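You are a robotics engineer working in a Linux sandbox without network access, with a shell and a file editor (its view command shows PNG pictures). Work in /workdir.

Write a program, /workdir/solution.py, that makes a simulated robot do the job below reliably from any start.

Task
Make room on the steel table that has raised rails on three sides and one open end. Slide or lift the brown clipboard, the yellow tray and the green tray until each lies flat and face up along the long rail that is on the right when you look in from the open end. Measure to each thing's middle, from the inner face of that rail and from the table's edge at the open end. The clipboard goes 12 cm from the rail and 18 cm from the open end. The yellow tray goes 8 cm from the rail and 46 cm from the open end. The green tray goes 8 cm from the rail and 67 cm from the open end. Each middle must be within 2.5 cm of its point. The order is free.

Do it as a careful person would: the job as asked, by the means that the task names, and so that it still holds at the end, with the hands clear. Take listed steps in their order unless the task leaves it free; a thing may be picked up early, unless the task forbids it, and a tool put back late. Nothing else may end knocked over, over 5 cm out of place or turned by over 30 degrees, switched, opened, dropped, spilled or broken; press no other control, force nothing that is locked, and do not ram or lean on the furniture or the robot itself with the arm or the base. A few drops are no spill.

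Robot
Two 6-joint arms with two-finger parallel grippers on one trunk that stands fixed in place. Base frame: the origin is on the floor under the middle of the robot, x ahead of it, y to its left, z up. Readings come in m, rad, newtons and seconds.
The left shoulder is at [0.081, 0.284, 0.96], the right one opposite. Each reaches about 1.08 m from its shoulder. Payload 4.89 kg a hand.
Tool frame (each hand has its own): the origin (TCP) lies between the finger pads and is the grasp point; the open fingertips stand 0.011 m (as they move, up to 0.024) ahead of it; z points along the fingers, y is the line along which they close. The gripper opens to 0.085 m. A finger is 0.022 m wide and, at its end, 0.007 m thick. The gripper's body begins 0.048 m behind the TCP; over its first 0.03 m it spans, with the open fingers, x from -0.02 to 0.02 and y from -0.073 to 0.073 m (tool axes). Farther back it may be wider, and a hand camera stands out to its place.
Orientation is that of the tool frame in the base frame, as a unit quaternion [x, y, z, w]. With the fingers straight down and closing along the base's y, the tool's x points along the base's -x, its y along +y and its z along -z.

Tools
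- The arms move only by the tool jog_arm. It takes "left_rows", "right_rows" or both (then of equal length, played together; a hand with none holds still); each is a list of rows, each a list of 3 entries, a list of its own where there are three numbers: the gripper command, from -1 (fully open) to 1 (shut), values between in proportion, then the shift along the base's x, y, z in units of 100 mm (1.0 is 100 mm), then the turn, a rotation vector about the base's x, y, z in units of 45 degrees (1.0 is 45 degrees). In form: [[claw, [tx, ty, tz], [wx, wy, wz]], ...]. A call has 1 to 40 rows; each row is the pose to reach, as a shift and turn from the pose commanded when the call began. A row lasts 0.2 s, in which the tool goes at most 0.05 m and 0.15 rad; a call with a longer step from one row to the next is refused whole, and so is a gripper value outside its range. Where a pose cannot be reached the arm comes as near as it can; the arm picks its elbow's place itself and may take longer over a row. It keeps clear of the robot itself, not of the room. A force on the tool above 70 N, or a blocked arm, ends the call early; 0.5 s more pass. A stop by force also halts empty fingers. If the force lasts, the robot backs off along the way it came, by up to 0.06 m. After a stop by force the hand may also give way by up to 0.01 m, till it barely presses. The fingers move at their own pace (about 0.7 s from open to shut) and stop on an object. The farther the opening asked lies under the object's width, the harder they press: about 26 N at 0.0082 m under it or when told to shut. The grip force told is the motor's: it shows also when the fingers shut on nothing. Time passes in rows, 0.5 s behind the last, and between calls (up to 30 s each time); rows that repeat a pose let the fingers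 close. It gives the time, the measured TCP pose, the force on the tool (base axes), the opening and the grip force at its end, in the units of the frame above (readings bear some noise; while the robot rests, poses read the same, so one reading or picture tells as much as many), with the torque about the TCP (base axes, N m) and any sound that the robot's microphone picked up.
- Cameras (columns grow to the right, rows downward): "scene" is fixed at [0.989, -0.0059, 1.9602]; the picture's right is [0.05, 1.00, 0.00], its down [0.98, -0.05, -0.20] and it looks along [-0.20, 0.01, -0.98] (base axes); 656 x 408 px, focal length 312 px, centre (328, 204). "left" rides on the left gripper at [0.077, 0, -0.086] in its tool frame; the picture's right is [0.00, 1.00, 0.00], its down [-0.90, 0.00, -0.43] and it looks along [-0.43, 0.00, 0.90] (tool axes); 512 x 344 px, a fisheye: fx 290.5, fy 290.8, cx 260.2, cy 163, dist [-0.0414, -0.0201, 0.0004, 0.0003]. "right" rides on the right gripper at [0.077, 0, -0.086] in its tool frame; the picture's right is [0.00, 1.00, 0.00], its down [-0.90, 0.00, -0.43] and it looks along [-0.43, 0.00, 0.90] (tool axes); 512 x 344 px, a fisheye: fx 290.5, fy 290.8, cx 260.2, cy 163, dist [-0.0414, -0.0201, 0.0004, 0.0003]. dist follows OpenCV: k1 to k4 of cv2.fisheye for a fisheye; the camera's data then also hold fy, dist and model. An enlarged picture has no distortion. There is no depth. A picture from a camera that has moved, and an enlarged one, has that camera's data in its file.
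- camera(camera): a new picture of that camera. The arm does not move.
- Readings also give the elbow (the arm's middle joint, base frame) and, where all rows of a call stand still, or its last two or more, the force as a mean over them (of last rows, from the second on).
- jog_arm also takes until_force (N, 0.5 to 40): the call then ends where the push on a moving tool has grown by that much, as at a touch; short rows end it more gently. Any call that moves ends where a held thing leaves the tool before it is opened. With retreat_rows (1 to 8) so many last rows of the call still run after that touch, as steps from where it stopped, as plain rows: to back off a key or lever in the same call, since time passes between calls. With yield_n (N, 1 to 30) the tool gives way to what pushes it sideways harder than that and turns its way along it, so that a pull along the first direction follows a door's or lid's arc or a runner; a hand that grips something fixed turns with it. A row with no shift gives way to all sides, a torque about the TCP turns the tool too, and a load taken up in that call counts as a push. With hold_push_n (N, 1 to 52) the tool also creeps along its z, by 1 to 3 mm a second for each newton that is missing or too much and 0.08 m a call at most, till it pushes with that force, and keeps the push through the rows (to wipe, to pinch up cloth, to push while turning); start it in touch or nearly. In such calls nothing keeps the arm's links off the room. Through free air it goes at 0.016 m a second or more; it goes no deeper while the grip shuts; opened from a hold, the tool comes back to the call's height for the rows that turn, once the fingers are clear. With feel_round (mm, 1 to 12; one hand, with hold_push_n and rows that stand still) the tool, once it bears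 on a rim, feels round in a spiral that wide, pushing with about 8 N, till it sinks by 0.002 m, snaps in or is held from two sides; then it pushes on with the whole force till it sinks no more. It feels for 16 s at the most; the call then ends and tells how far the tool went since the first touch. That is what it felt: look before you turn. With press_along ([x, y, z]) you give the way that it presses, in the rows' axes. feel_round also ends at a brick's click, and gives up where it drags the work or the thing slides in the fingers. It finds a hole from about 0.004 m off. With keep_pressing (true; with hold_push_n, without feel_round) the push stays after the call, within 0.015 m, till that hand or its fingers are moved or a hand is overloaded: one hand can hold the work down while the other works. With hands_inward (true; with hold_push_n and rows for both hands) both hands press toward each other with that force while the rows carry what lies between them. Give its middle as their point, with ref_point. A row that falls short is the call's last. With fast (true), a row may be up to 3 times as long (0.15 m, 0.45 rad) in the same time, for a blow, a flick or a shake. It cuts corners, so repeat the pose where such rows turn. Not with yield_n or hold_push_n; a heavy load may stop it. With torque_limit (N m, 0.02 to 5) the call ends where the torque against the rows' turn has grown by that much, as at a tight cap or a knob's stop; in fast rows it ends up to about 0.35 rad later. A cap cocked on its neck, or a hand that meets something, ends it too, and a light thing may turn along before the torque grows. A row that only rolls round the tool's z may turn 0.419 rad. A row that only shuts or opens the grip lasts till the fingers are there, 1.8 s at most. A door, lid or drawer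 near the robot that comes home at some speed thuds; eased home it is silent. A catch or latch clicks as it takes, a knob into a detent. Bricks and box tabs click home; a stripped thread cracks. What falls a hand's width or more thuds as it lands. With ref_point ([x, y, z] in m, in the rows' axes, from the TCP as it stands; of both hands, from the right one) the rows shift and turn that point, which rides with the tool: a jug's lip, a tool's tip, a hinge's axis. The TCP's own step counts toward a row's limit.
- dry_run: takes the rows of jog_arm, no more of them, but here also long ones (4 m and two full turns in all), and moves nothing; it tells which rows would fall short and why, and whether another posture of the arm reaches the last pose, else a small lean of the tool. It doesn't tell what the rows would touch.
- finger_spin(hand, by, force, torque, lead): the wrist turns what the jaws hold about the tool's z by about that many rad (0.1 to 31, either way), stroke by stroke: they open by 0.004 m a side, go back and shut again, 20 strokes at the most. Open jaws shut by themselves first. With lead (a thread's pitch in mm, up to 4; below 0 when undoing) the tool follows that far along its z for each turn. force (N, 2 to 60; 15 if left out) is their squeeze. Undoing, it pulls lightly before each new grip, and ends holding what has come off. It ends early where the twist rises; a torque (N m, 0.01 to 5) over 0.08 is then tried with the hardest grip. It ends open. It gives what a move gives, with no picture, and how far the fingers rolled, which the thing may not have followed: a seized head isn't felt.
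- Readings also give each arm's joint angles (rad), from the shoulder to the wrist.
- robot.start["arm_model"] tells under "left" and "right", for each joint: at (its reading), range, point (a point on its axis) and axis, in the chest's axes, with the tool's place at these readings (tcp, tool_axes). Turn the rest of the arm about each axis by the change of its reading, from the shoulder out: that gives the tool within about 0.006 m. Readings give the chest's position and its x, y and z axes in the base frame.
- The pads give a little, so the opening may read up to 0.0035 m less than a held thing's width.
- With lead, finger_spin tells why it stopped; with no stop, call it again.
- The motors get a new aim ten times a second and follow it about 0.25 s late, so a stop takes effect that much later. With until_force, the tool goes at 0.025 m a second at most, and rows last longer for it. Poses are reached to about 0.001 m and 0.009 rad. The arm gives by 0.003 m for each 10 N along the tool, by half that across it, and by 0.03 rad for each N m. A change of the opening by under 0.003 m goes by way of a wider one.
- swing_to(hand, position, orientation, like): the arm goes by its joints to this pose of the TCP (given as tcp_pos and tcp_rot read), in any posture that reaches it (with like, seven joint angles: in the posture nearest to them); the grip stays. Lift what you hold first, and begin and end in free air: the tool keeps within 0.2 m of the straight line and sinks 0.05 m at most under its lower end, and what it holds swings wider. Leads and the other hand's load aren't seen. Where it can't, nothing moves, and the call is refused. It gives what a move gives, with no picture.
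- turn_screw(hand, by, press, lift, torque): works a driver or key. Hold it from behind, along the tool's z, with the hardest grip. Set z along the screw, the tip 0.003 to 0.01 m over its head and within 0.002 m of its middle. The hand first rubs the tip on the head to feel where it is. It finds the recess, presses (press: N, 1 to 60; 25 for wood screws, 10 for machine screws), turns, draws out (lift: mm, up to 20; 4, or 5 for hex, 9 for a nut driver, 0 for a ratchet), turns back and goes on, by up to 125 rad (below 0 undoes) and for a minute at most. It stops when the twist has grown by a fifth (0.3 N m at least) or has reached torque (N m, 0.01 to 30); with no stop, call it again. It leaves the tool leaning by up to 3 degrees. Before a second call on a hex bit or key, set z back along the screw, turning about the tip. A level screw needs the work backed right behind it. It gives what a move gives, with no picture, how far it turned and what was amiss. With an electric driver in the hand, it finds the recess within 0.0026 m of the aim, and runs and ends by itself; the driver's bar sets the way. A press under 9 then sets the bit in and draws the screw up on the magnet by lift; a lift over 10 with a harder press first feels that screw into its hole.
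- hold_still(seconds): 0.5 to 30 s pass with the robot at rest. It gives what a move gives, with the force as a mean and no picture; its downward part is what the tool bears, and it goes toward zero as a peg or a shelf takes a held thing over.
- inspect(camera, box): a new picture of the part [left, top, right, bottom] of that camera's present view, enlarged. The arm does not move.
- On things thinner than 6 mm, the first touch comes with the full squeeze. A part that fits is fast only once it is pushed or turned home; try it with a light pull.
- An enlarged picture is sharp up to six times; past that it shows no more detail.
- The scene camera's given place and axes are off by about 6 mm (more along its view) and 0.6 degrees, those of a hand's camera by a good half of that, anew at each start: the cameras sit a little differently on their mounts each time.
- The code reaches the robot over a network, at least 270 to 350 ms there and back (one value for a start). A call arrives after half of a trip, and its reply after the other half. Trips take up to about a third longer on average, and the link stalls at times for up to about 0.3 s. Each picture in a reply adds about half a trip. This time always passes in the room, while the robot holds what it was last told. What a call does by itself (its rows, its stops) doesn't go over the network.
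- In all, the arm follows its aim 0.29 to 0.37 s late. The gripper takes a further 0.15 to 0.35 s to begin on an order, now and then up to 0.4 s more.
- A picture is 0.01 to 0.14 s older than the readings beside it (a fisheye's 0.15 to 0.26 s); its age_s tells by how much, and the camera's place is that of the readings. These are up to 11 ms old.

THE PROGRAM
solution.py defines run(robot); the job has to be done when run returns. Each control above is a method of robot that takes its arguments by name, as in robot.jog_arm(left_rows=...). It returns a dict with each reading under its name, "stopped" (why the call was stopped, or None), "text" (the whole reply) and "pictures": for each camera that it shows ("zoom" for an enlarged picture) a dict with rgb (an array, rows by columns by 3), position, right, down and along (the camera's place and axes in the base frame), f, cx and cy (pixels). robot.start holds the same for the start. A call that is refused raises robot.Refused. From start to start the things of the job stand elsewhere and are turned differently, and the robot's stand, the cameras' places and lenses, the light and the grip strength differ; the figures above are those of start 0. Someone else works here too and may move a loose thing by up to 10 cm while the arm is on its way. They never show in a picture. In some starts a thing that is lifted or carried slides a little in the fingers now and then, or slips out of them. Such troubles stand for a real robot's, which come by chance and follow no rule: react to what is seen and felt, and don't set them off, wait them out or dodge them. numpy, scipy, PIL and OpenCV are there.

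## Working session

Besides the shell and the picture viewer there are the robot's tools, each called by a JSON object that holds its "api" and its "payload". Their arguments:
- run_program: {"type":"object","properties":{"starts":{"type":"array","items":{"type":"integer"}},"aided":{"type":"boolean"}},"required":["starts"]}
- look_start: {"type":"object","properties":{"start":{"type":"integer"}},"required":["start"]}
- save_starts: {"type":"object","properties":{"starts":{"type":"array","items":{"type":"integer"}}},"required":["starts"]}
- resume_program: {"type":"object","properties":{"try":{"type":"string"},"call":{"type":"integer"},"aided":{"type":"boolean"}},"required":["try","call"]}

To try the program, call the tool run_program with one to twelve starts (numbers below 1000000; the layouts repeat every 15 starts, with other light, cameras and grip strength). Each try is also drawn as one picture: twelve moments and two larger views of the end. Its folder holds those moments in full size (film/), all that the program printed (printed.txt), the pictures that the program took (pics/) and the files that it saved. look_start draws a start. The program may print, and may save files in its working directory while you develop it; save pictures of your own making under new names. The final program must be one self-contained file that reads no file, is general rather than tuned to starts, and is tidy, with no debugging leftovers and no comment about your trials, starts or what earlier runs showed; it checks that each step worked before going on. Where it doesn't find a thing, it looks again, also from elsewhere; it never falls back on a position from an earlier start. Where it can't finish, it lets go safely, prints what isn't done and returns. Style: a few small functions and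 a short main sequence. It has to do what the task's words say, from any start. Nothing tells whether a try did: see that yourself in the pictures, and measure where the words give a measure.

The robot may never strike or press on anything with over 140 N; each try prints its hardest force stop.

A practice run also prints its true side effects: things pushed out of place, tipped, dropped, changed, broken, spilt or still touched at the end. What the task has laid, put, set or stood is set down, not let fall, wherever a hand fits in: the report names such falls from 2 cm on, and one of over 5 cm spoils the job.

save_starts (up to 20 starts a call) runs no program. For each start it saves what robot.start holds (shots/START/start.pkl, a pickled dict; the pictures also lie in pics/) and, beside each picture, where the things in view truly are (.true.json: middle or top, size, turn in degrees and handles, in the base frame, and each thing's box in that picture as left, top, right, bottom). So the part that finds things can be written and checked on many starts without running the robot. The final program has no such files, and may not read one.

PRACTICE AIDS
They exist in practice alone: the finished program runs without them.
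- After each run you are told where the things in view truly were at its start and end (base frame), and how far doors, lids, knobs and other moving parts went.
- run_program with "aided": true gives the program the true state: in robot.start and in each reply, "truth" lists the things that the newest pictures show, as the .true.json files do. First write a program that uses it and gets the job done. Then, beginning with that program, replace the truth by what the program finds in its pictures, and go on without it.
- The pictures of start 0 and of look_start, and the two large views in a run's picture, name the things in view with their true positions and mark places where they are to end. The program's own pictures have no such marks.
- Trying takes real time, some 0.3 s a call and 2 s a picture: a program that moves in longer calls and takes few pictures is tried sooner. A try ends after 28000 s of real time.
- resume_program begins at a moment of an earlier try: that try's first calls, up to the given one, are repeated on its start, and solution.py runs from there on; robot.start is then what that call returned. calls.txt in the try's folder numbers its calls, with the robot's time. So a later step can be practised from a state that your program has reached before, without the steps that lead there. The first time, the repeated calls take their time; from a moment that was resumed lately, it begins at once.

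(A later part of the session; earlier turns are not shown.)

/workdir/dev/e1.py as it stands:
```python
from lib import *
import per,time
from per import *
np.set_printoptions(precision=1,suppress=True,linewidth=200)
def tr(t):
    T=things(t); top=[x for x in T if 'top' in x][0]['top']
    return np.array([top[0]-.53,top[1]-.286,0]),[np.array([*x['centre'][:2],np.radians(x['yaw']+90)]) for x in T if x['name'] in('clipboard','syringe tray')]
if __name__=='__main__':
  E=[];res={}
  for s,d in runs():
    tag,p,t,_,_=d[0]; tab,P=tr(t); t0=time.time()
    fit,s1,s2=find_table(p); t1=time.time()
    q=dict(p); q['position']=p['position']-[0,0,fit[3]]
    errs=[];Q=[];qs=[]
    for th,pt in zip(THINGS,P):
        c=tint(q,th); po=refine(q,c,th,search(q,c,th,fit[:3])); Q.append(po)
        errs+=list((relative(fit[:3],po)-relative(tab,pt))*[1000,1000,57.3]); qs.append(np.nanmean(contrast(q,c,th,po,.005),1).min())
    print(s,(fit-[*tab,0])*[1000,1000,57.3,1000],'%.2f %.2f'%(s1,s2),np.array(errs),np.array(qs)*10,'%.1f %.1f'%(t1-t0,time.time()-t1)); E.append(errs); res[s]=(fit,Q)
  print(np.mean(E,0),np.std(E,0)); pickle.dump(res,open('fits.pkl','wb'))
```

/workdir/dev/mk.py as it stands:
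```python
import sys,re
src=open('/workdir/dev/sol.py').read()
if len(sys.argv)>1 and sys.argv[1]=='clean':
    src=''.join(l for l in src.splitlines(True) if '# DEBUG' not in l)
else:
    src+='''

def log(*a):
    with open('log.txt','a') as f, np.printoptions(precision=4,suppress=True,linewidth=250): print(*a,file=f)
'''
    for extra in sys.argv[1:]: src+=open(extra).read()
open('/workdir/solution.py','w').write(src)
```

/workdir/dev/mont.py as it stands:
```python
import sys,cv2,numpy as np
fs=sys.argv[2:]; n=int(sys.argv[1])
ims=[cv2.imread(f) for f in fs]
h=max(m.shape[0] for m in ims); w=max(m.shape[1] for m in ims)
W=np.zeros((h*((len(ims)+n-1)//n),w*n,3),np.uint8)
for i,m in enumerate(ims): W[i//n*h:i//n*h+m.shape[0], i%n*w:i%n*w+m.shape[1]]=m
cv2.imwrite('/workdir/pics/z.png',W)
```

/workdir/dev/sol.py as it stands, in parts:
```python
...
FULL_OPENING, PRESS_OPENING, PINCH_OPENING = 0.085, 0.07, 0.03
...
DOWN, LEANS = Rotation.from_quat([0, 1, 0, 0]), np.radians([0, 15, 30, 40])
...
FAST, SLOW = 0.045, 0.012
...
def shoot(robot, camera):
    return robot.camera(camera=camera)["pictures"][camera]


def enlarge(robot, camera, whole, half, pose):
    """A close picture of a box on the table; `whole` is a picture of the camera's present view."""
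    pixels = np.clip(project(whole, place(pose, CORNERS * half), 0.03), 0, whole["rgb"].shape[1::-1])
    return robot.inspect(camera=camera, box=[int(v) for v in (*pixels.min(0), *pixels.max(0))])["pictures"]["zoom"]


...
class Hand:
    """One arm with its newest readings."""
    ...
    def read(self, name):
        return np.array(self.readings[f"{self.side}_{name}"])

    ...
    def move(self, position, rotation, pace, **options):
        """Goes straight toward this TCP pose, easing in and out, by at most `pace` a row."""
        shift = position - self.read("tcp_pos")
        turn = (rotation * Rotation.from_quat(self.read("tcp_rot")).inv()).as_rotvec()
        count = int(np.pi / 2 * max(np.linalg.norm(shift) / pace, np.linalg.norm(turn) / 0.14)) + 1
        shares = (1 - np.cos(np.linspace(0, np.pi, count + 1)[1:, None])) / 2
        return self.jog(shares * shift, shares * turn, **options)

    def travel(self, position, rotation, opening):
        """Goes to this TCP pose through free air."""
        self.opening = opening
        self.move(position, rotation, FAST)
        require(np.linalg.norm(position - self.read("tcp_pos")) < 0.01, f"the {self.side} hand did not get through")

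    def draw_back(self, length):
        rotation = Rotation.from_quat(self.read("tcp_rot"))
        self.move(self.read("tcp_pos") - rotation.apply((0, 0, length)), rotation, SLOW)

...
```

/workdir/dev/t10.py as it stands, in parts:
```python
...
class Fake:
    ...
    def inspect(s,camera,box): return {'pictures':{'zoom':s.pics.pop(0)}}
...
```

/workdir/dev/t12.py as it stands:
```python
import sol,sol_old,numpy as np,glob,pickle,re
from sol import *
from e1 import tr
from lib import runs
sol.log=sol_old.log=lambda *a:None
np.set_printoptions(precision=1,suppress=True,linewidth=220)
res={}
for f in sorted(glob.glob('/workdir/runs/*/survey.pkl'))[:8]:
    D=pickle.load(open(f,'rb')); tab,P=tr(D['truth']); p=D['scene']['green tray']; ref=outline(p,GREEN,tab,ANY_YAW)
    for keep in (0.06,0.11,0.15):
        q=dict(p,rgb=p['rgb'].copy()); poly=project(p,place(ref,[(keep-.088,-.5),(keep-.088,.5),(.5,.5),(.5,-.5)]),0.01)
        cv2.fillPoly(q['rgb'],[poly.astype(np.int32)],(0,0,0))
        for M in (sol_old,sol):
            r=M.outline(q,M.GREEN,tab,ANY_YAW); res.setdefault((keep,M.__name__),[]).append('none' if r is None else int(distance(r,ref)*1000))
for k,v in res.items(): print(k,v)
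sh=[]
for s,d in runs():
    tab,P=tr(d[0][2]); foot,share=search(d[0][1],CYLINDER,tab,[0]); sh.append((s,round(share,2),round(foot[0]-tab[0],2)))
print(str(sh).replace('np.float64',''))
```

View /workdir/pics/z.png

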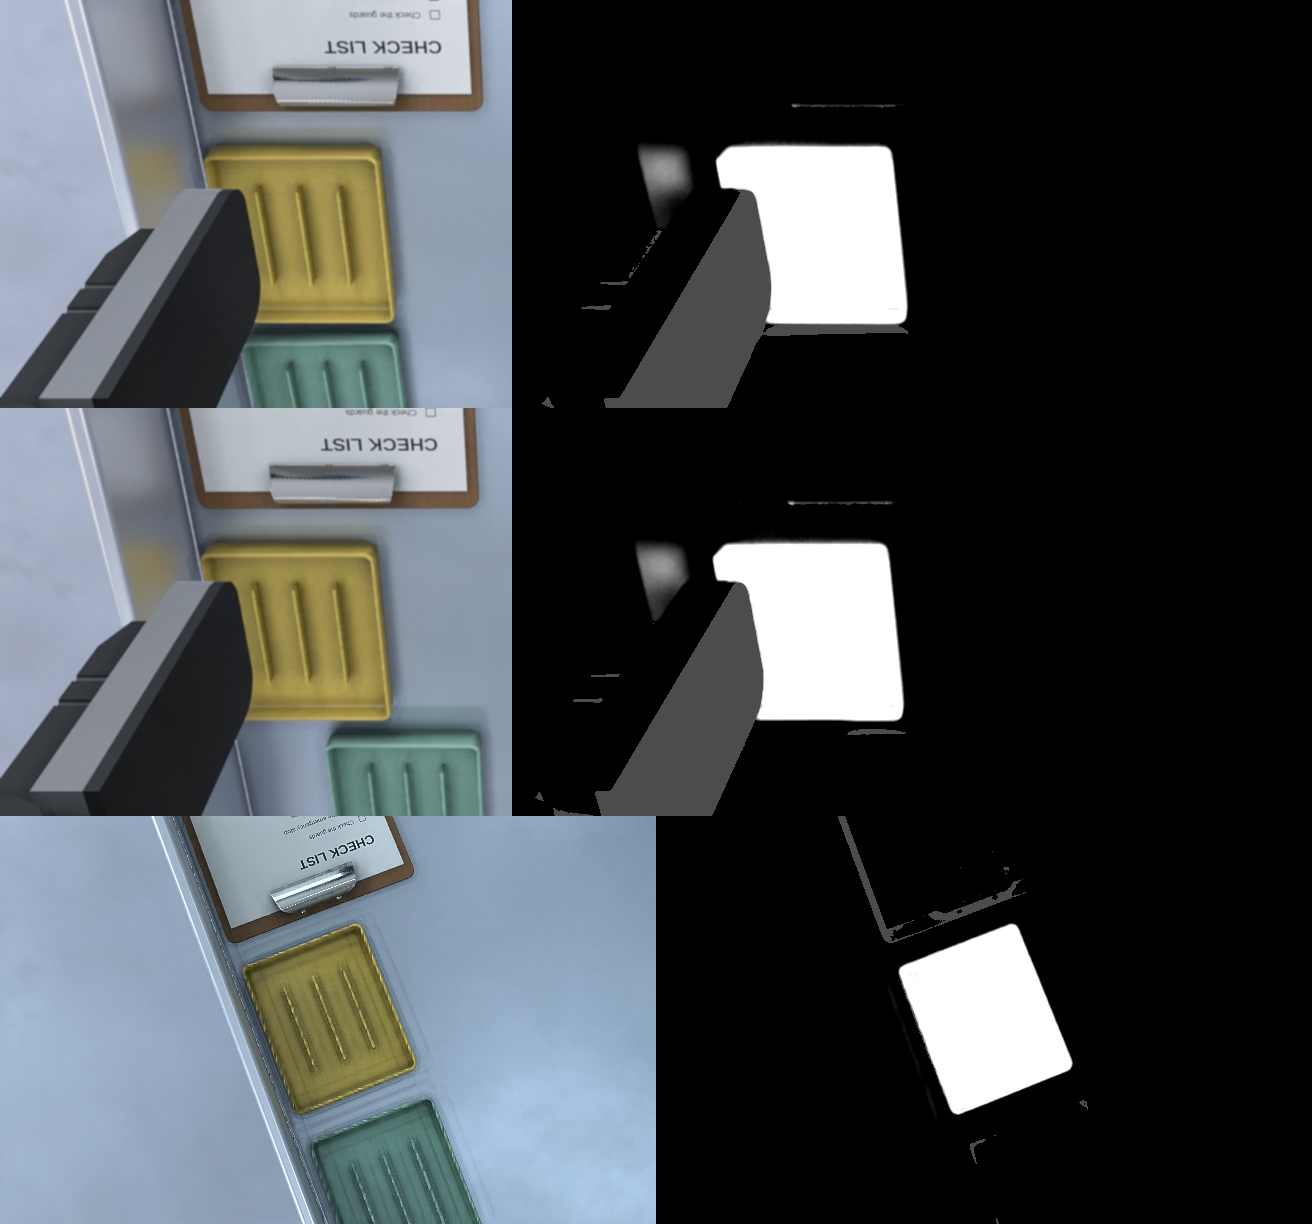

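```bash
cd /workdir/dev; python3 mk.py; sed -i 's/outline(p,GREEN,tab,ANY_YAW)/outline(p,GREEN,tab,ANY_YAW,.3)/; s/for M in (sol_old,sol)/for M in (sol,)/; s/M.outline(q,M.GREEN,tab,ANY_YAW)/M.outline(q,M.GREEN,tab,ANY_YAW,.3)/' t12.py; python3 t12.py; time python3 t10.py
```

```text
(0.06, 'sol') [0, 'none', 0, 0, 0, 0, 0, 'none']
(0.11, 'sol') [0, 0, 0, 0, 1, 0, 0, 1]
(0.15, 'sol') [0, 0, 0, 'none', 1, 0, 0, 1]
[(1, 0.05, (-0.03)), (2, 0.32, (0.96)), (3, 0.56, (0.98)), (4, 0.44, (0.99)), (5, 0.45, (0.99)), (6, 0.41, (0.98)), (7, 0.18, (1.0)), (8, 0.6, (1.0)), (9, 0.61, (0.99)), (10, 0.61, (1.0)), (11, 0.4, (1.01)), (12, 0.52, (0.99)), (13, 0.36, (1.05)), (14, 0.4, (1.03)), (15, 0.57, (0.99)), (17, 0.21, (0.97)), (19, 0.62, (1.01)), (20, 0.58, (0.98)), (21, 0.46, (0.97)), (24, 0.38, (1.02)), (25, 0.35, (1.0)), (27, 0.53, (0.99)), (28, 0.05, (-0.03)), (29, 0.45, (1.05))]
left104 [-2.3 -4.2 -5.4 -1.4  0.1 -1.3  0.2  0.2  0.1] 0.66 [9.5 9.5 8.6] [-35.  -4.   0.] [8.9 7.3 8.6]
left33 [-1.4 -3.9 -6.3  1.1  0.8  0.3 -0.2 -0.  -0.1] 0.68 [9.1 9.3 8.9] [-91. -84.   0.] [6.8 8.6 8.5]
left34 [-2.9 -4.6 -6.9 -2.8 -0.  -0.7  0.6  0.4  0.3] 0.69 [8.8 9.2 9.4] [-36.   0.] [8.8 8.3]
left37 [-2.8 -4.  -5.4 -1.4  0.2 -0.7  0.   0.1  0.1] 0.64 [9.  9.5 8.8] [-42. -34.   0.] [6.5 9.1 8.8]
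left7 [-1.5 -4.  -7.3 -1.3  0.3 -0.6 -0.   0.3  0.1] 0.72 [9.8 9.5 8.3] [-41. -33.   0.] [8.1 9.1 8.9]
scene104 [ 1.5  3.5  5.1  2.9  1.7  2.5 -0.3 -0.2 -0.1] 0.72 [8.9 9.3 9.9] [-21.  -7.   0.] [9.1 8.3 5.1]
scene32 [-3.6 -4.5 -5.1 -0.6  0.1  1.4  0.2  0.1  0.1] 0.81 [9.3 9.7 9.8] [-60.  -3.   0.] [9.  8.3 7. ]
z6 [-2.5 -5.8 -6.9 -2.1 -0.2 -0.6  0.1  0.2  0.1] 0.77 [9.2 5.9 5.9] [-103.  -61.    0.] [9.2 9.1 8.4]
z104 [ 1.3  3.4  5.2  3.1  0.8  1.6 -0.1 -0.1 -0. ] 0.72 [9.3 7.3 7. ] [-20.  -6.   0.] [9.2 8.4 5.9]
z124 [-0.9 -4.9 -5.5 -1.4 -1.4 -3.  -0.   0.4  0.4] 0.74 [9.8 5.8 5.3] [-16.  -6.   0.] [8.9 8.6 6. ]
z147 [ 0.1  4.1  5.7  3.9  1.9  3.7 -0.  -0.  -0.3] 0.7 [9.4 8.  6.5] [-101.  -65.    0.] [9.1 9.1 6.7]
z158 [-1.  -5.7 -5.8 -0.9 -1.1 -1.6 -0.2 -0.2  0.1] 0.79 [9.7 6.1 5.7] [-97. -66.   0.] [9.  9.2 8.6]
l 12 [-1.5 -3.2 -4.2 -1.5  0.1 -0.9  0.1  0.   0. ] [1.1 1.1 2.4 1.  0.5 0.5 0.2 0.2 0.1] min score 0.63
srz 38 [-0.5 -0.9 -1.1 -0.6 -0.3 -0.3  0.   0.   0. ] [1.5 2.6 3.  1.9 1.4 1.7 0.1 0.1 0.1] min score 0.68
l third side [[7.9 8.5 8.8 9.  9. ]
 [9.2 9.3 9.3 9.4 9.4]
 [8.3 8.4 8.6 8.6 8.7]]
srz third side [[5.9 7.5 8.6 8.7 8.7]
 [5.7 5.8 5.9 6.  6.1]
 [5.3 5.4 5.5 5.7 5.9]]/workdir/dev/sol.py:142: RuntimeWarning: divide by zero encountered in divide
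  light = rgb.max(-1) / np.median(rgb)
/workdir/dev/sol.py:142: RuntimeWarning: invalid value encountered in divide
  light = rgb.max(-1) / np.median(rgb)

real	3m13.125s
user	5m14.532s
sys	0m21.436s
```

{"api": "run_program", "payload": {"starts": [210,212,216,217,222,223,224,227,228,233,238,239]}}

```text
start 210: the program ran to its end; ended at 188 s after 56 calls; force stops 0; side effects: none; picture: runs/016_start210/film.png
truly, at the start (base frame, m): clipboard middle [0.51, 0.246, 0.789], turned -90.0 degrees; collecting table top [0.83, 0.155, 0.78], turned -90.0 degrees; syringe tray middle [0.771, 0.078, 0.79], turned -90.0 degrees; syringe tray middle [1.066, 0.207, 0.79], turned -90.0 degrees
truly, at the end (base frame, m): clipboard middle [0.485, -0.007, 0.789], turned -90.0 degrees; collecting table top [0.83, 0.155, 0.78], turned -90.0 degrees; syringe tray middle [0.766, -0.05, 0.79], turned -90.0 degrees; syringe tray middle [0.975, -0.048, 0.79], turned -90.0 degrees
All three lie in place.

start 212: the program ran to its end; ended at 290 s after 85 calls; force stops 0; side effects: none; picture: runs/016_start212/film.png
truly, at the start (base frame, m): clipboard middle [0.382, 0.168, 0.789], turned -90.0 degrees; collecting table top [0.78, 0.105, 0.78], turned -90.0 degrees; syringe tray middle [0.72, 0.089, 0.79], turned -90.0 degrees; syringe tray middle [0.91, 0.306, 0.79], turned -90.0 degrees
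truly, at the end (base frame, m): clipboard middle [0.436, -0.053, 0.789], turned -90.0 degrees; collecting table top [0.78, 0.105, 0.78], turned -90.0 degrees; syringe tray middle [0.716, -0.099, 0.79], turned -90.0 degrees; syringe tray middle [0.925, -0.098, 0.79], turned -90.0 degrees
Looking again: the clipboard has been moved.
All three lie in place.

start 216: the program ran to its end; ended at 233 s after 69 calls; force stops 0; side effects: none; picture: runs/016_start216/film.png
truly, at the start (base frame, m): clipboard middle [0.43, 0.225, 0.789], turned -90.0 degrees; collecting table top [0.78, 0.055, 0.78], turned -90.0 degrees; syringe tray middle [0.742, -0.002, 0.79], turned -90.0 degrees; syringe tray middle [1.005, 0.172, 0.79], turned -90.0 degrees
truly, at the end (base frame, m): clipboard middle [0.433, -0.104, 0.789], turned -90.0 degrees; collecting table top [0.78, 0.055, 0.78], turned -90.0 degrees; syringe tray middle [0.71, -0.146, 0.79], turned -90.0 degrees; syringe tray middle [0.921, -0.145, 0.79], turned -90.0 degrees
Looking again: the clipboard has been moved.
All three lie in place.

start 217: the program ran to its end; ended at 194 s after 56 calls; force stops 0; side effects: none; picture: runs/016_start217/film.png
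truly, at the start (base frame, m): clipboard middle [0.418, 0.167, 0.789], turned -90.0 degrees; collecting table top [0.73, 0.155, 0.78], turned -90.0 degrees; syringe tray middle [0.68, 0.037, 0.79], turned -90.0 degrees; syringe tray middle [0.957, 0.16, 0.79], turned -90.0 degrees
truly, at the end (base frame, m): clipboard middle [0.381, -0.005, 0.789], turned -90.0 degrees; collecting table top [0.73, 0.155, 0.78], turned -90.0 degrees; syringe tray middle [0.659, -0.046, 0.79], turned -90.0 degrees; syringe tray middle [0.869, -0.047, 0.79], turned -90.0 degrees
All three lie in place.

start 222: the program ran to its end; ended at 238 s after 70 calls; force stops 0; side effects: none; picture: runs/016_start222/film.png
truly, at the start (base frame, m): clipboard middle [0.385, 0.056, 0.789], turned -90.0 degrees; collecting table top [0.78, 0.105, 0.78], turned -90.0 degrees; syringe tray middle [0.734, -0.018, 0.79], turned -90.0 degrees; syringe tray middle [0.874, 0.15, 0.79], turned -90.0 degrees
truly, at the end (base frame, m): clipboard middle [0.433, -0.056, 0.789], turned -90.0 degrees; collecting table top [0.78, 0.105, 0.78], turned -90.0 degrees; syringe tray middle [0.711, -0.099, 0.79], turned -91.0 degrees; syringe tray middle [0.922, -0.099, 0.79], turned -90.0 degrees
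Looking again: the yellow tray's wall is not in the fingers.
All three lie in place.

start 223: the program ran to its end; ended at 191 s after 55 calls; force stops 0; side effects: none; picture: runs/016_start223/film.png
truly, at the start (base frame, m): clipboard middle [0.567, -0.058, 0.789], turned -90.0 degrees; collecting table top [0.83, 0.105, 0.78], turned -90.0 degrees; syringe tray middle [0.833, -0.006, 0.79], turned -90.0 degrees; syringe tray middle [1.022, 0.113, 0.79], turned -90.0 degrees
truly, at the end (base frame, m): clipboard middle [0.48, -0.054, 0.789], turned -87.0 degrees; collecting table top [0.83, 0.105, 0.78], turned -90.0 degrees; syringe tray middle [0.758, -0.097, 0.79], turned -90.0 degrees; syringe tray middle [0.965, -0.096, 0.79], turned -90.0 degrees
All three lie in place.

start 224: the program ran to its end; ended at 226 s after 68 calls; force stops 0; side effects: none; picture: runs/016_start224/film.png
truly, at the start (base frame, m): clipboard middle [0.365, 0.062, 0.789], turned -90.0 degrees; collecting table top [0.73, 0.105, 0.78], turned -90.0 degrees; syringe tray middle [0.704, 0.013, 0.79], turned -90.0 degrees; syringe tray middle [0.813, 0.27, 0.79], turned -90.0 degrees
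truly, at the end (base frame, m): clipboard middle [0.377, -0.057, 0.789], turned -90.0 degrees; collecting table top [0.73, 0.105, 0.78], turned -90.0 degrees; syringe tray middle [0.66, -0.1, 0.79], turned -90.0 degrees; syringe tray middle [0.866, -0.1, 0.79], turned -90.0 degrees
Looking again: the fingers missed the green tray.
All three lie in place.

start 227: the program ran to its end; ended at 251 s after 73 calls; force stops 0; side effects: none; picture: runs/016_start227/film.png
truly, at the start (base frame, m): clipboard middle [0.382, 0.168, 0.789], turned -90.0 degrees; collecting table top [0.78, 0.105, 0.78], turned -90.0 degrees; syringe tray middle [0.72, 0.089, 0.79], turned -90.0 degrees; syringe tray middle [0.91, 0.306, 0.79], turned -90.0 degrees
truly, at the end (base frame, m): clipboard middle [0.43, -0.054, 0.789], turned -90.0 degrees; collecting table top [0.78, 0.105, 0.78], turned -90.0 degrees; syringe tray middle [0.71, -0.095, 0.79], turned -90.0 degrees; syringe tray middle [0.922, -0.095, 0.79], turned -90.0 degrees
All three lie in place.

start 228: the program ran to its end; ended at 198 s after 56 calls; force stops 0; side effects: none; picture: runs/016_start228/film.png
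truly, at the start (base frame, m): clipboard middle [0.452, 0.144, 0.789], turned -90.0 degrees; collecting table top [0.78, 0.055, 0.78], turned -90.0 degrees; syringe tray middle [0.782, -0.021, 0.79], turned -90.0 degrees; syringe tray middle [1.042, 0.042, 0.79], turned -90.0 degrees
truly, at the end (base frame, m): clipboard middle [0.429, -0.105, 0.789], turned -90.0 degrees; collecting table top [0.78, 0.055, 0.78], turned -90.0 degrees; syringe tray middle [0.708, -0.144, 0.79], turned -90.0 degrees; syringe tray middle [0.913, -0.144, 0.79], turned -90.0 degrees
All three lie in place.

start 233: the program ran to its end; ended at 194 s after 56 calls; force stops 0; side effects: none; picture: runs/016_start233/film.png
truly, at the start (base frame, m): clipboard middle [0.391, 0.159, 0.789], turned -90.0 degrees; collecting table top [0.78, 0.105, 0.78], turned -90.0 degrees; syringe tray middle [0.72, -0.022, 0.79], turned -90.0 degrees; syringe tray middle [0.948, 0.231, 0.79], turned -90.0 degrees
truly, at the end (base frame, m): clipboard middle [0.432, -0.057, 0.789], turned -90.0 degrees; collecting table top [0.78, 0.105, 0.78], turned -90.0 degrees; syringe tray middle [0.712, -0.099, 0.79], turned -90.0 degrees; syringe tray middle [0.919, -0.098, 0.79], turned -90.0 degrees
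All three lie in place.

start 238: the program ran to its end; ended at 285 s after 82 calls; force stops 0; side effects: none; picture: runs/016_start238/film.png
truly, at the start (base frame, m): clipboard middle [0.567, -0.058, 0.789], turned -90.0 degrees; collecting table top [0.83, 0.105, 0.78], turned -90.0 degrees; syringe tray middle [0.833, -0.006, 0.79], turned -90.0 degrees; syringe tray middle [1.022, 0.113, 0.79], turned -90.0 degrees
truly, at the end (base frame, m): clipboard middle [0.481, -0.06, 0.789], turned -90.0 degrees; collecting table top [0.83, 0.105, 0.78], turned -90.0 degrees; syringe tray middle [0.763, -0.099, 0.79], turned -90.0 degrees; syringe tray middle [0.971, -0.098, 0.79], turned -90.0 degrees
Looking again: the green tray's wall is not in the fingers.
Looking again: the fingers missed the green tray.
All three lie in place.

start 239: the program ran to its end; ended at 286 s after 86 calls; force stops 0; side effects: none; picture: runs/016_start239/film.png
truly, at the start (base frame, m): clipboard middle [0.365, 0.062, 0.789], turned -90.0 degrees; collecting table top [0.73, 0.105, 0.78], turned -90.0 degrees; syringe tray middle [0.704, 0.013, 0.79], turned -90.0 degrees; syringe tray middle [0.813, 0.27, 0.79], turned -90.0 degrees
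truly, at the end (base frame, m): clipboard middle [0.38, -0.058, 0.789], turned -90.0 degrees; collecting table top [0.73, 0.105, 0.78], turned -90.0 degrees; syringe tray middle [0.661, -0.099, 0.79], turned -90.0 degrees; syringe tray middle [0.878, -0.099, 0.79], turned -90.0 degrees
Looking again: the clipboard has been moved.
All three lie in place.
```

```bash
cd /workdir/dev; for s in 238; do echo == $s; grep -E "^move|^drift|^jog|^view|fisheye" ../runs/016_start$s/log.txt | sed 's/  */ /g; s/np.float64//g' | cut -c1-190 | tail -42; done; echo == 223;  grep -E "^move|^drift|^jog|^view|fisheye" ../runs/016_start223/log.txt | sed 's/  */ /g; s/np.float64//g' | cut -c1-190 | head -32
```

```text
== 238
drift [-0.001 -0.0006 0.0023]
jog left 104.1 [ 0.706 -0.0293 0.8103] [-0.7 1.4 0.5] 0.0028 38.1 None
jog left 106.7 [ 0.706 -0.0293 0.8104] [ 0. -0.3 0.3] 0.0302 0.1 None
jog left 112.4 [ 0.7057 -0.0289 0.9671] [-0.2 0.7 0.8] 0.0302 0.1 None
jog left 119.1 [0.5011 0.64 1.1202] [-0.1 0. 0.6] 0.0853 0.0 None
jog right 120.7 [ 0.4998 -0.52 1.1209] [-0.2 -0.1 0.5] 0.0851 0.1 None
view scene [ 0.287 -0.1797 0.0037] 1.006107029240512 [0.1813 0.1229 0.0076] [0.4629 0.0847 0.0052] [0.7209 0.2944 0.0006] [1.056 0.48 0. ] 0.31868016719818115
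move green tray left ((-0.06), (0.06899999999999999), (0.0)) 0.5235987755982988 38 [0.7209 0.2944 0.0006] [0.705 0.25 0. ] [0.67 0.083 0. ]
jog left 137.5 [0.8693 0.1867 0.9457] [0.1 0. 1.4] 0.0304 0.0 None
outline green tray fisheye [1.0265 0.1132 0.0017 0.997 ] [0.5149 0.7826 0.9178 0.8579]
jog left 140.3 [0.8866 0.1823 0.9465] [-0.3 0.2 0. ] 0.0304 0.2 None
jog left 148.6 [0.9703 0.1817 0.8056] [-0.1 0.6 0.2] 0.0304 0.3 stopped in row 22 (left hand): the force on the tool changed by as much as was asked; the commanded pose now lies on the row's
jog left 150.2 [0.9683 0.1815 0.8074] [ 0.7 0.1 -0.9] 0.0304 0.0 None
jog left 152.8 [0.9684 0.1815 0.8074] [ 0.3 0.2 -0.3] 0.0 30.8 None
jog left 155.4 [0.9684 0.1815 0.8074] [-0.4 0.6 -0.6] 0.03 0.1 None
jog left 161.2 [0.8879 0.1818 0.9476] [-0.1 0.7 -0.8] 0.03 0.1 None
jog left 167.1 [0.5001 0.6401 1.1198] [-0.3 -0.7 -1.4] 0.0853 0.1 None
jog right 168.8 [ 0.5002 -0.5201 1.1203] [ 0.3 0.2 -0.2] 0.0851 0.0 None
view scene [ 0.287 -0.1797 0.0037] 1.0061957133563606 [0.1813 0.123 0.008 ] [0.4628 0.0846 0.0021] [0.7911 0.3427 0.0149] [1.056 0.48 0. ] 0.31765076518058777
move green tray left ((-0.06), (0.06899999999999999), (0.0)) 0.6981317007977318 38 [0.7911 0.3427 0.0149] [0.78 0.325 0. ] [0.67 0.083 0. ]
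jog left 185.7 [0.9177 0.2337 0.9309] [ 1.1 0.6 -0.1] 0.0295 0.0 None
outline green tray fisheye [1.0985 0.1613 0.02 1.0004] [0.4696 0.5739 0.9408 0.8573]
jog left 188.4 [0.9347 0.2277 0.9301] [ 0.3 0.4 -0.2] 0.0295 0.1 None
jog left 197.6 [1.0428 0.2125 0.8253] [0.3 0.4 0.6] 0.0295 0.0 stopped in row 22 (left hand): the arm was blocked; the commanded pose is now the measured one
jog left 202.8 [0.9494 0.2094 0.9329] [ 0.5 -0.6 0.2] 0.0295 0.0 None
jog left 208.8 [0.5008 0.6394 1.1206] [-0.4 -0.6 -0.2] 0.0853 0.1 None
jog right 210.5 [ 0.5002 -0.52 1.1203] [-0.2 -0.2 0.2] 0.0851 0.2 None
view scene [ 0.287 -0.1798 0.0037] 1.0061578759462058 [0.1814 0.123 0.0079] [0.4629 0.0846 0.0018] [0.7913 0.3405 0.0254] [1.056 0.48 0. ] 0.3173421621322632
move green tray left ((-0.06), (0.06899999999999999), (0.0)) 0.5235987755982988 38 [0.7913 0.3405 0.0254] [0.78 0.325 0. ] [0.67 0.083 0. ]
jog left 227.2 [0.9388 0.231 0.9463] [-0.1 0.4 0. ] 0.0302 0.0 None
outline green tray fisheye [1.0974 0.1597 0.0277 0.9935] [0.5048 0.7468 0.9555 0.8431]
jog left 229.9 [0.9555 0.225 0.9464] [ 0. 0. -0.3] 0.0302 0.0 None
jog left 238.0 [1.0366 0.2274 0.8095] [0.6 0.1 1.2] 0.0302 0.0 stopped in row 21 (left hand): the force on the tool changed by as much as was asked; the commanded pose now lies on the row's 
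jog left 239.6 [1.0354 0.2275 0.8114] [-0.1 -0.4 0.2] 0.0302 0.0 None
jog left 242.2 [1.0355 0.2275 0.8113] [-0.7 -0.6 -0.8] 0.0026 37.9 None
drift [-0.0005 0.0008 0.0084]
jog left 259.2 [ 0.9162 -0.0289 0.8112] [-0.4 0.4 0.5] 0.0026 37.7 None
jog left 261.9 [ 0.9162 -0.0289 0.8112] [ 0.5 0.2 -0.3] 0.0298 0.1 None
jog left 267.5 [ 0.8383 -0.0284 0.9474] [ 1.4 -0.6 0.1] 0.0298 0.0 None
jog left 274.3 [0.5003 0.64 1.1201] [ 0.3 0.5 -0.6] 0.0853 0.1 None
jog right 275.9 [ 0.5002 -0.5201 1.1203] [ 1. -0.3 -0.4] 0.0851 0.1 None
view scene [ 0.287 -0.1796 0.0036] 1.0060940286546578 [0.1813 0.1229 0.0076] [0.4631 0.0846 0.0091] [0.6707 0.0846 0.0011] [1.056 0.48 0. ] 0.3171062469482422
== 223
jog left 4.9 [0.4995 0.6404 1.1204] [-0.2 -1.2 -1.1] 0.0854 0.1 None
jog right 8.5 [ 0.499 -0.5198 1.1191] [ 0.3 -1. 0.2] 0.0851 0.1 None
view scene [ 0.288 -0.1812 0.0048] 0.9963845866074166 [0.2697 0.1191 0.0015] [0.5371 0.1715 0.0018] [0.7269 0.2913 0.0024] [1.052 0.472 0. ] 0.32681867480278015
move clipboard left ((0.0), (0.0), (0.0)) 0.0 38 [0.2697 0.1191 0.0015] [0.23 0.175 0. ] [0.18 0.123 0. ]
jog left 27.1 [ 0.5575 -0.0629 0.9686] [-0.2 -0.1 0. ] 0.0706 0.1 None
outline clipboard fisheye [ 0.5662 -0.0586 0.0024 0.9872] [0.3896 0. 0.7706 0.4838]
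jog left 30.0 [ 0.5653 -0.0577 0.9669] [-0.9 -0.1 0.3] 0.0706 0.1 None
jog left 38.4 [ 0.5652 -0.0575 0.7999] [-0.9 0.2 0.9] 0.0706 0.6 stopped in row 22 (left hand): the force on the tool changed by as much as was asked; the commanded pose now lies on the row'
drift [ 0.0004 -0.0001 0.0015]
jog left 48.6 [ 0.4768 -0.0537 0.7997] [0.9 1.8 8. ] 0.0712 3.4 None
jog left 54.6 [ 0.4745 -0.0545 0.9648] [-0.2 0.7 -0.7] 0.0705 0.0 None
jog left 61.0 [0.5006 0.6401 1.1212] [ 0.4 0.5 -0.3] 0.0853 0.0 None
jog right 62.6 [ 0.5003 -0.5209 1.1201] [ 0.5 0.4 -0.5] 0.0851 0.2 None
view scene [ 0.288 -0.1845 0.0056] 1.0007422780776238 [0.1808 0.1256 0.0526] [0.5349 0.1738 0.0001] [0.724 0.2926 0.0009] [1.056 0.476 0. ] 0.326430082321167
move yellow tray left ((-0.06), (0.06899999999999999), (0.0)) 0.0 38 [0.5349 0.1738 0.0001] [0.48 0.125 0. ] [0.46 0.083 0. ]
jog left 79.8 [0.7615 0.0613 0.9663] [-0.3 -0.4 -1.4] 0.0306 0.1 None
outline yellow tray fisheye [ 0.8326 -0.0054 -0.001 0.987 ] [0.4095 0.9539 0.9689 0.9062]
jog left 82.6 [0.7721 0.0646 0.968 ] [-0.2 -0.5 0.6] 0.0306 0.0 None
jog left 90.7 [0.7731 0.0626 0.8075] [-0.9 0.3 1.2] 0.0306 0.1 stopped in row 21 (left hand): the force on the tool changed by as much as was asked; the commanded pose now lies on the row's 
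jog left 92.3 [0.7738 0.0626 0.8101] [0.8 0. 0. ] 0.0306 0.0 None
jog left 95.0 [0.7737 0.0627 0.81 ] [-0.1 -0.1 -0.3] 0.0027 33.7 None
drift [-0.0004 -0.0005 -0.0001]
jog left 105.0 [ 0.6982 -0.0278 0.81 ] [ 1. -0.2 2.2] 0.0027 33.2 None
jog left 107.8 [ 0.6982 -0.0279 0.8089] [ 0.7 -0.6 0.1] 0.03 0.1 None
jog left 113.5 [ 0.699 -0.0267 0.9685] [-0.2 0. -0.6] 0.03 0.0 None
jog left 119.9 [0.5003 0.6411 1.1198] [-0.8 -0.5 -0.1] 0.0851 0.0 None
jog right 121.6 [ 0.5 -0.5194 1.1191] [0.9 0.6 0.2] 0.0851 0.0 None
view scene [ 0.288 -0.1832 0.0049] 0.9991764465771117 [0.1812 0.1247 0.0538] [0.4607 0.0812 0.01 ] [0.7249 0.2924 0.0017] [1.052 0.476 0. ] 0.3273959159851074
move green tray left ((-0.06), (0.06899999999999999), (0.0)) 0.5235987755982988 38 [0.7249 0.2924 0.0017] [0.705 0.225 0. ] [0.67 0.083 0. ]
jog left 137.9 [0.87 0.1789 0.9457] [-0.2 -0.3 0.7] 0.0303 0.2 None
outline green tray fisheye [ 1.0218 0.1137 -0.0062 0.9833] [0.6355 0.8194 0.9085 0.8277]
jog left 140.7 [0.8821 0.183 0.9476] [ 0.1 -0.8 1. ] 0.0303 0.1 None
```

View /workdir/runs/016_start238/film.png

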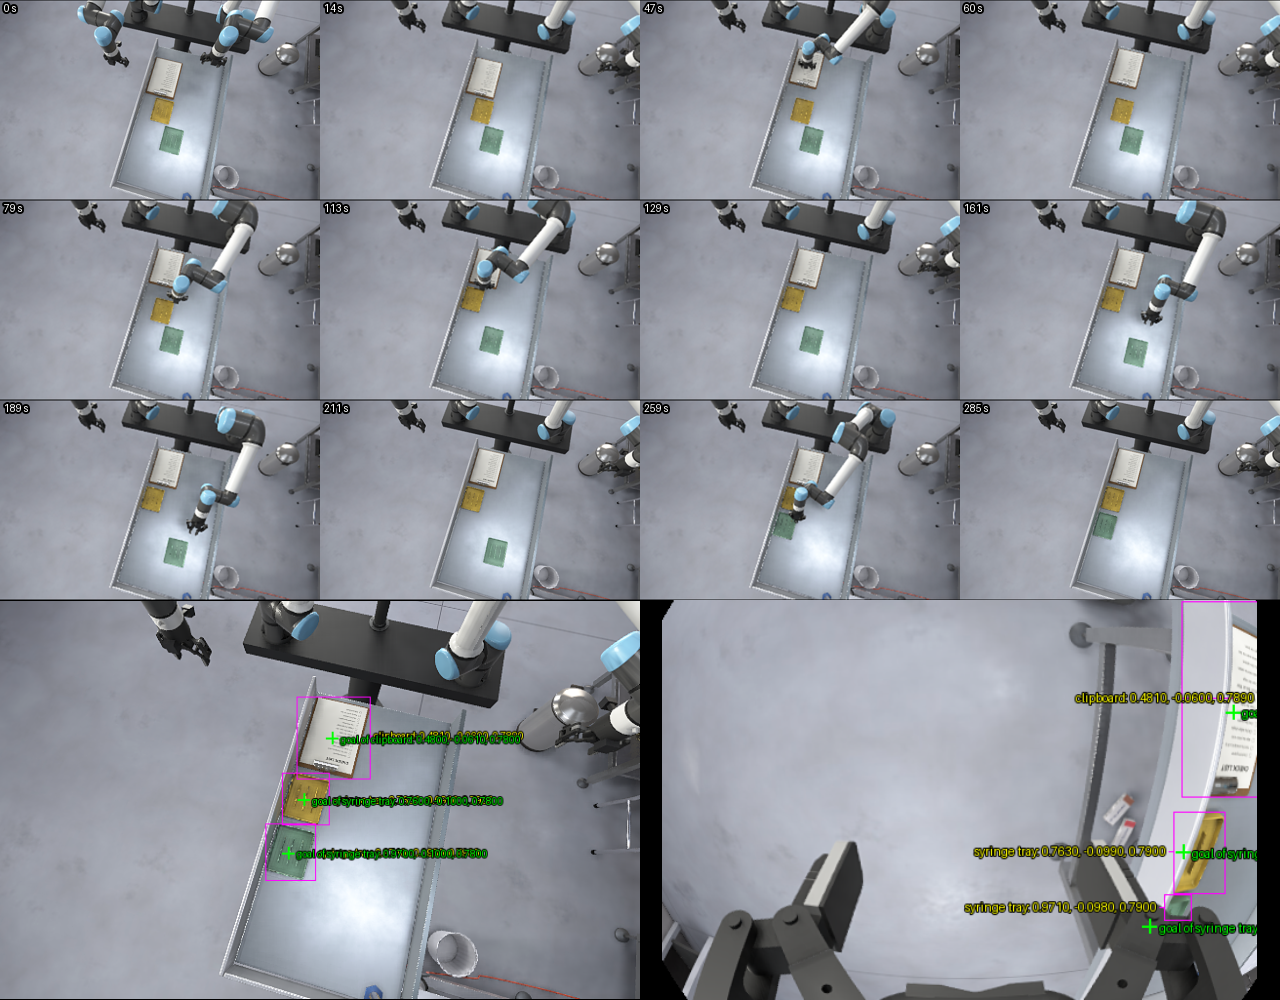

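```bash
cd /workdir/dev; sed -n 52,64p ../runs/016_start238/calls.txt; cat > x_blk.py <<'E'


def run(robot):
    import pickle
    hand = Hand(robot, "left"); hand.opening = PINCH_OPENING
    p0, r0 = hand.read("tcp_pos"), Rotation.from_quat(hand.read("tcp_rot"))
    print({k: v for k, v in robot.start.items() if k.startswith("left") or k.startswith("chest")})
    for d in (0.10, 0.12, 0.13, 0.14, 0.145, 0.15, 0.155, 0.16):
        want = p0 + r0.apply((0, 0, d))
        stop = hand.move(want, r0, SLOW, until_force=4)
        r = Rotation.from_quat(hand.read("tcp_rot"))
        print(d, np.round(hand.read("tcp_pos"), 4), np.round(hand.read("tcp_pos") - want, 4), np.round((r * r0.inv()).as_rotvec(), 3), hand.read("elbow"), hand.read("joint angles"), hand.read("ft_force"), stop)
        if stop or np.linalg.norm(hand.read("tcp_pos") - want) > 0.005: break
    whole = shoot(robot, "scene")
    enlarge(robot, "scene", whole, (0.3, 0.2), (0.75, 0.36, 0))
    right = Hand(robot, "right")
    right.travel((0.62, -0.30, 1.0), Rotation.from_rotvec((1.2, 0, 0)) * Rotation.from_rotvec((0, 0, -1.57)) * DOWN, FULL_OPENING)
    shoot(robot, "right")
    robot.inspect(camera="right", box=[130, 30, 430, 230])
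    hand.draw_back(0.1)
E
python3 mk.py x_blk.py
```

```text
52 177.2 s inspect
53 178.5 s inspect
54 185.7 s jog_arm
55 186.0 s camera
56 188.4 s jog_arm
57 197.6 s jog_arm
58 202.8 s jog_arm
59 208.8 s jog_arm
60 210.5 s jog_arm
61 210.9 s camera
62 215.3 s inspect
63 217.0 s inspect
64 218.6 s inspect
```

{"api": "resume_program", "payload": {"try": "016_start238", "call": 56}}

```text
start 238: the program ran to its end; ended at 213 s after 12 calls; force stops 0; side effects: none; picture: runs/017_start238/film.png
truly, at the start (base frame, m): clipboard middle [0.567, -0.058, 0.789], turned -90.0 degrees; collecting table top [0.83, 0.105, 0.78], turned -90.0 degrees; syringe tray middle [0.833, -0.006, 0.79], turned -90.0 degrees; syringe tray middle [1.022, 0.113, 0.79], turned -90.0 degrees
truly, at the end (base frame, m): clipboard middle [0.481, -0.06, 0.789], turned -90.0 degrees; collecting table top [0.83, 0.105, 0.78], turned -90.0 degrees; syringe tray middle [0.763, -0.099, 0.79], turned -90.0 degrees; syringe tray middle [1.093, 0.161, 0.79], turned -89.0 degrees; measuring cylinder middle [1.355, 0.299, 0.905], turned -90.0 degrees
{'left_tcp_pos': [0.9344, 0.2273, 0.9296], 'left_tcp_rot': [-0.007, 0.939, 0.003, 0.343], 'left_ft_force': [-0.3, -0.4, -0.1], 'left_mean force': [0.54, 0.12, 0.22], 'left_ft_torque': [0.0, 0.02, 0.0], 'left_gripper_width': 0.0295, 'left_finger_force': 0.1, 'left_joint angles': [0.084, 0.836, 0.0, 1.255, 2.787, 1.635, 0.075], 'left_elbow': [0.372, 0.387, 1.2447], "left joints allow a turn about the tool's z of": [3.142, -2.967], 'chest position': [0.0001, -0.0001, 0.96], 'chest axes': [[1.0, 0.0, 0.0], [0.0, 1.0, 0.0], [0.0, 0.0, 1.0]]}
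0.1 [0.9986 0.2288 0.8535] [-0.0002  0.0005  0.0004] [0. 0. 0.] [0.4325 0.3851 1.1625] [0.075 1.077 0.    0.991 2.766 1.63  0.07 ] [ 0.1  0.1 -0.6] None
0.12 [1.0123 0.2289 0.8371] [ 0.0006  0.0003 -0.0008] [0. 0. 0.] [0.4412 0.3831 1.1394] [0.075 1.133 0.    0.92  2.752 1.628 0.068] [ 0.2  0.4 -0.1] None
0.13 [1.0183 0.2287 0.8306] [0.0001 0.     0.0004] [0. 0. 0.] [0.4496 0.3823 1.1328] [0.073 1.157 0.    0.888 2.744 1.628 0.068] [-0.5 -0.2  1.1] None
0.14 [1.0235 0.229  0.8224] [-0.0011  0.0002 -0.0002] [0. 0. 0.] [0.4519 0.3836 1.1217] [0.073 1.183 0.    0.857 2.738 1.628 0.066] [-0.4 -0.4  0.3] None
0.145 [1.0281 0.2275 0.8216] [ 0.0003 -0.0013  0.0029] [ 0.001 -0.004 -0.002] [0.4527 0.3865 1.1128] [0.073 1.199 0.    0.829 2.73  1.628 0.066] [-0.5 -0.1  0.1] None
0.15 [1.031  0.2261 0.8201] [-0.0001 -0.0028  0.0052] [-0.001 -0.004  0.004] [0.4564 0.3841 1.1119] [0.075 1.213 0.    0.805 2.717 1.63  0.073] [-0.1  0.   0.1] None
```

```bash
cd /workdir/dev; ls ../runs/017_start238/pics; cd ../runs/017_start238/pics; python3 /workdir/dev/mont.py 2 $(ls *.png | tail -3)
```

```text
084_scene.json
084_scene.png
085_zoom.json
085_zoom.png
087_right.json
087_right.png
088_zoom.json
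088_zoom.png
```

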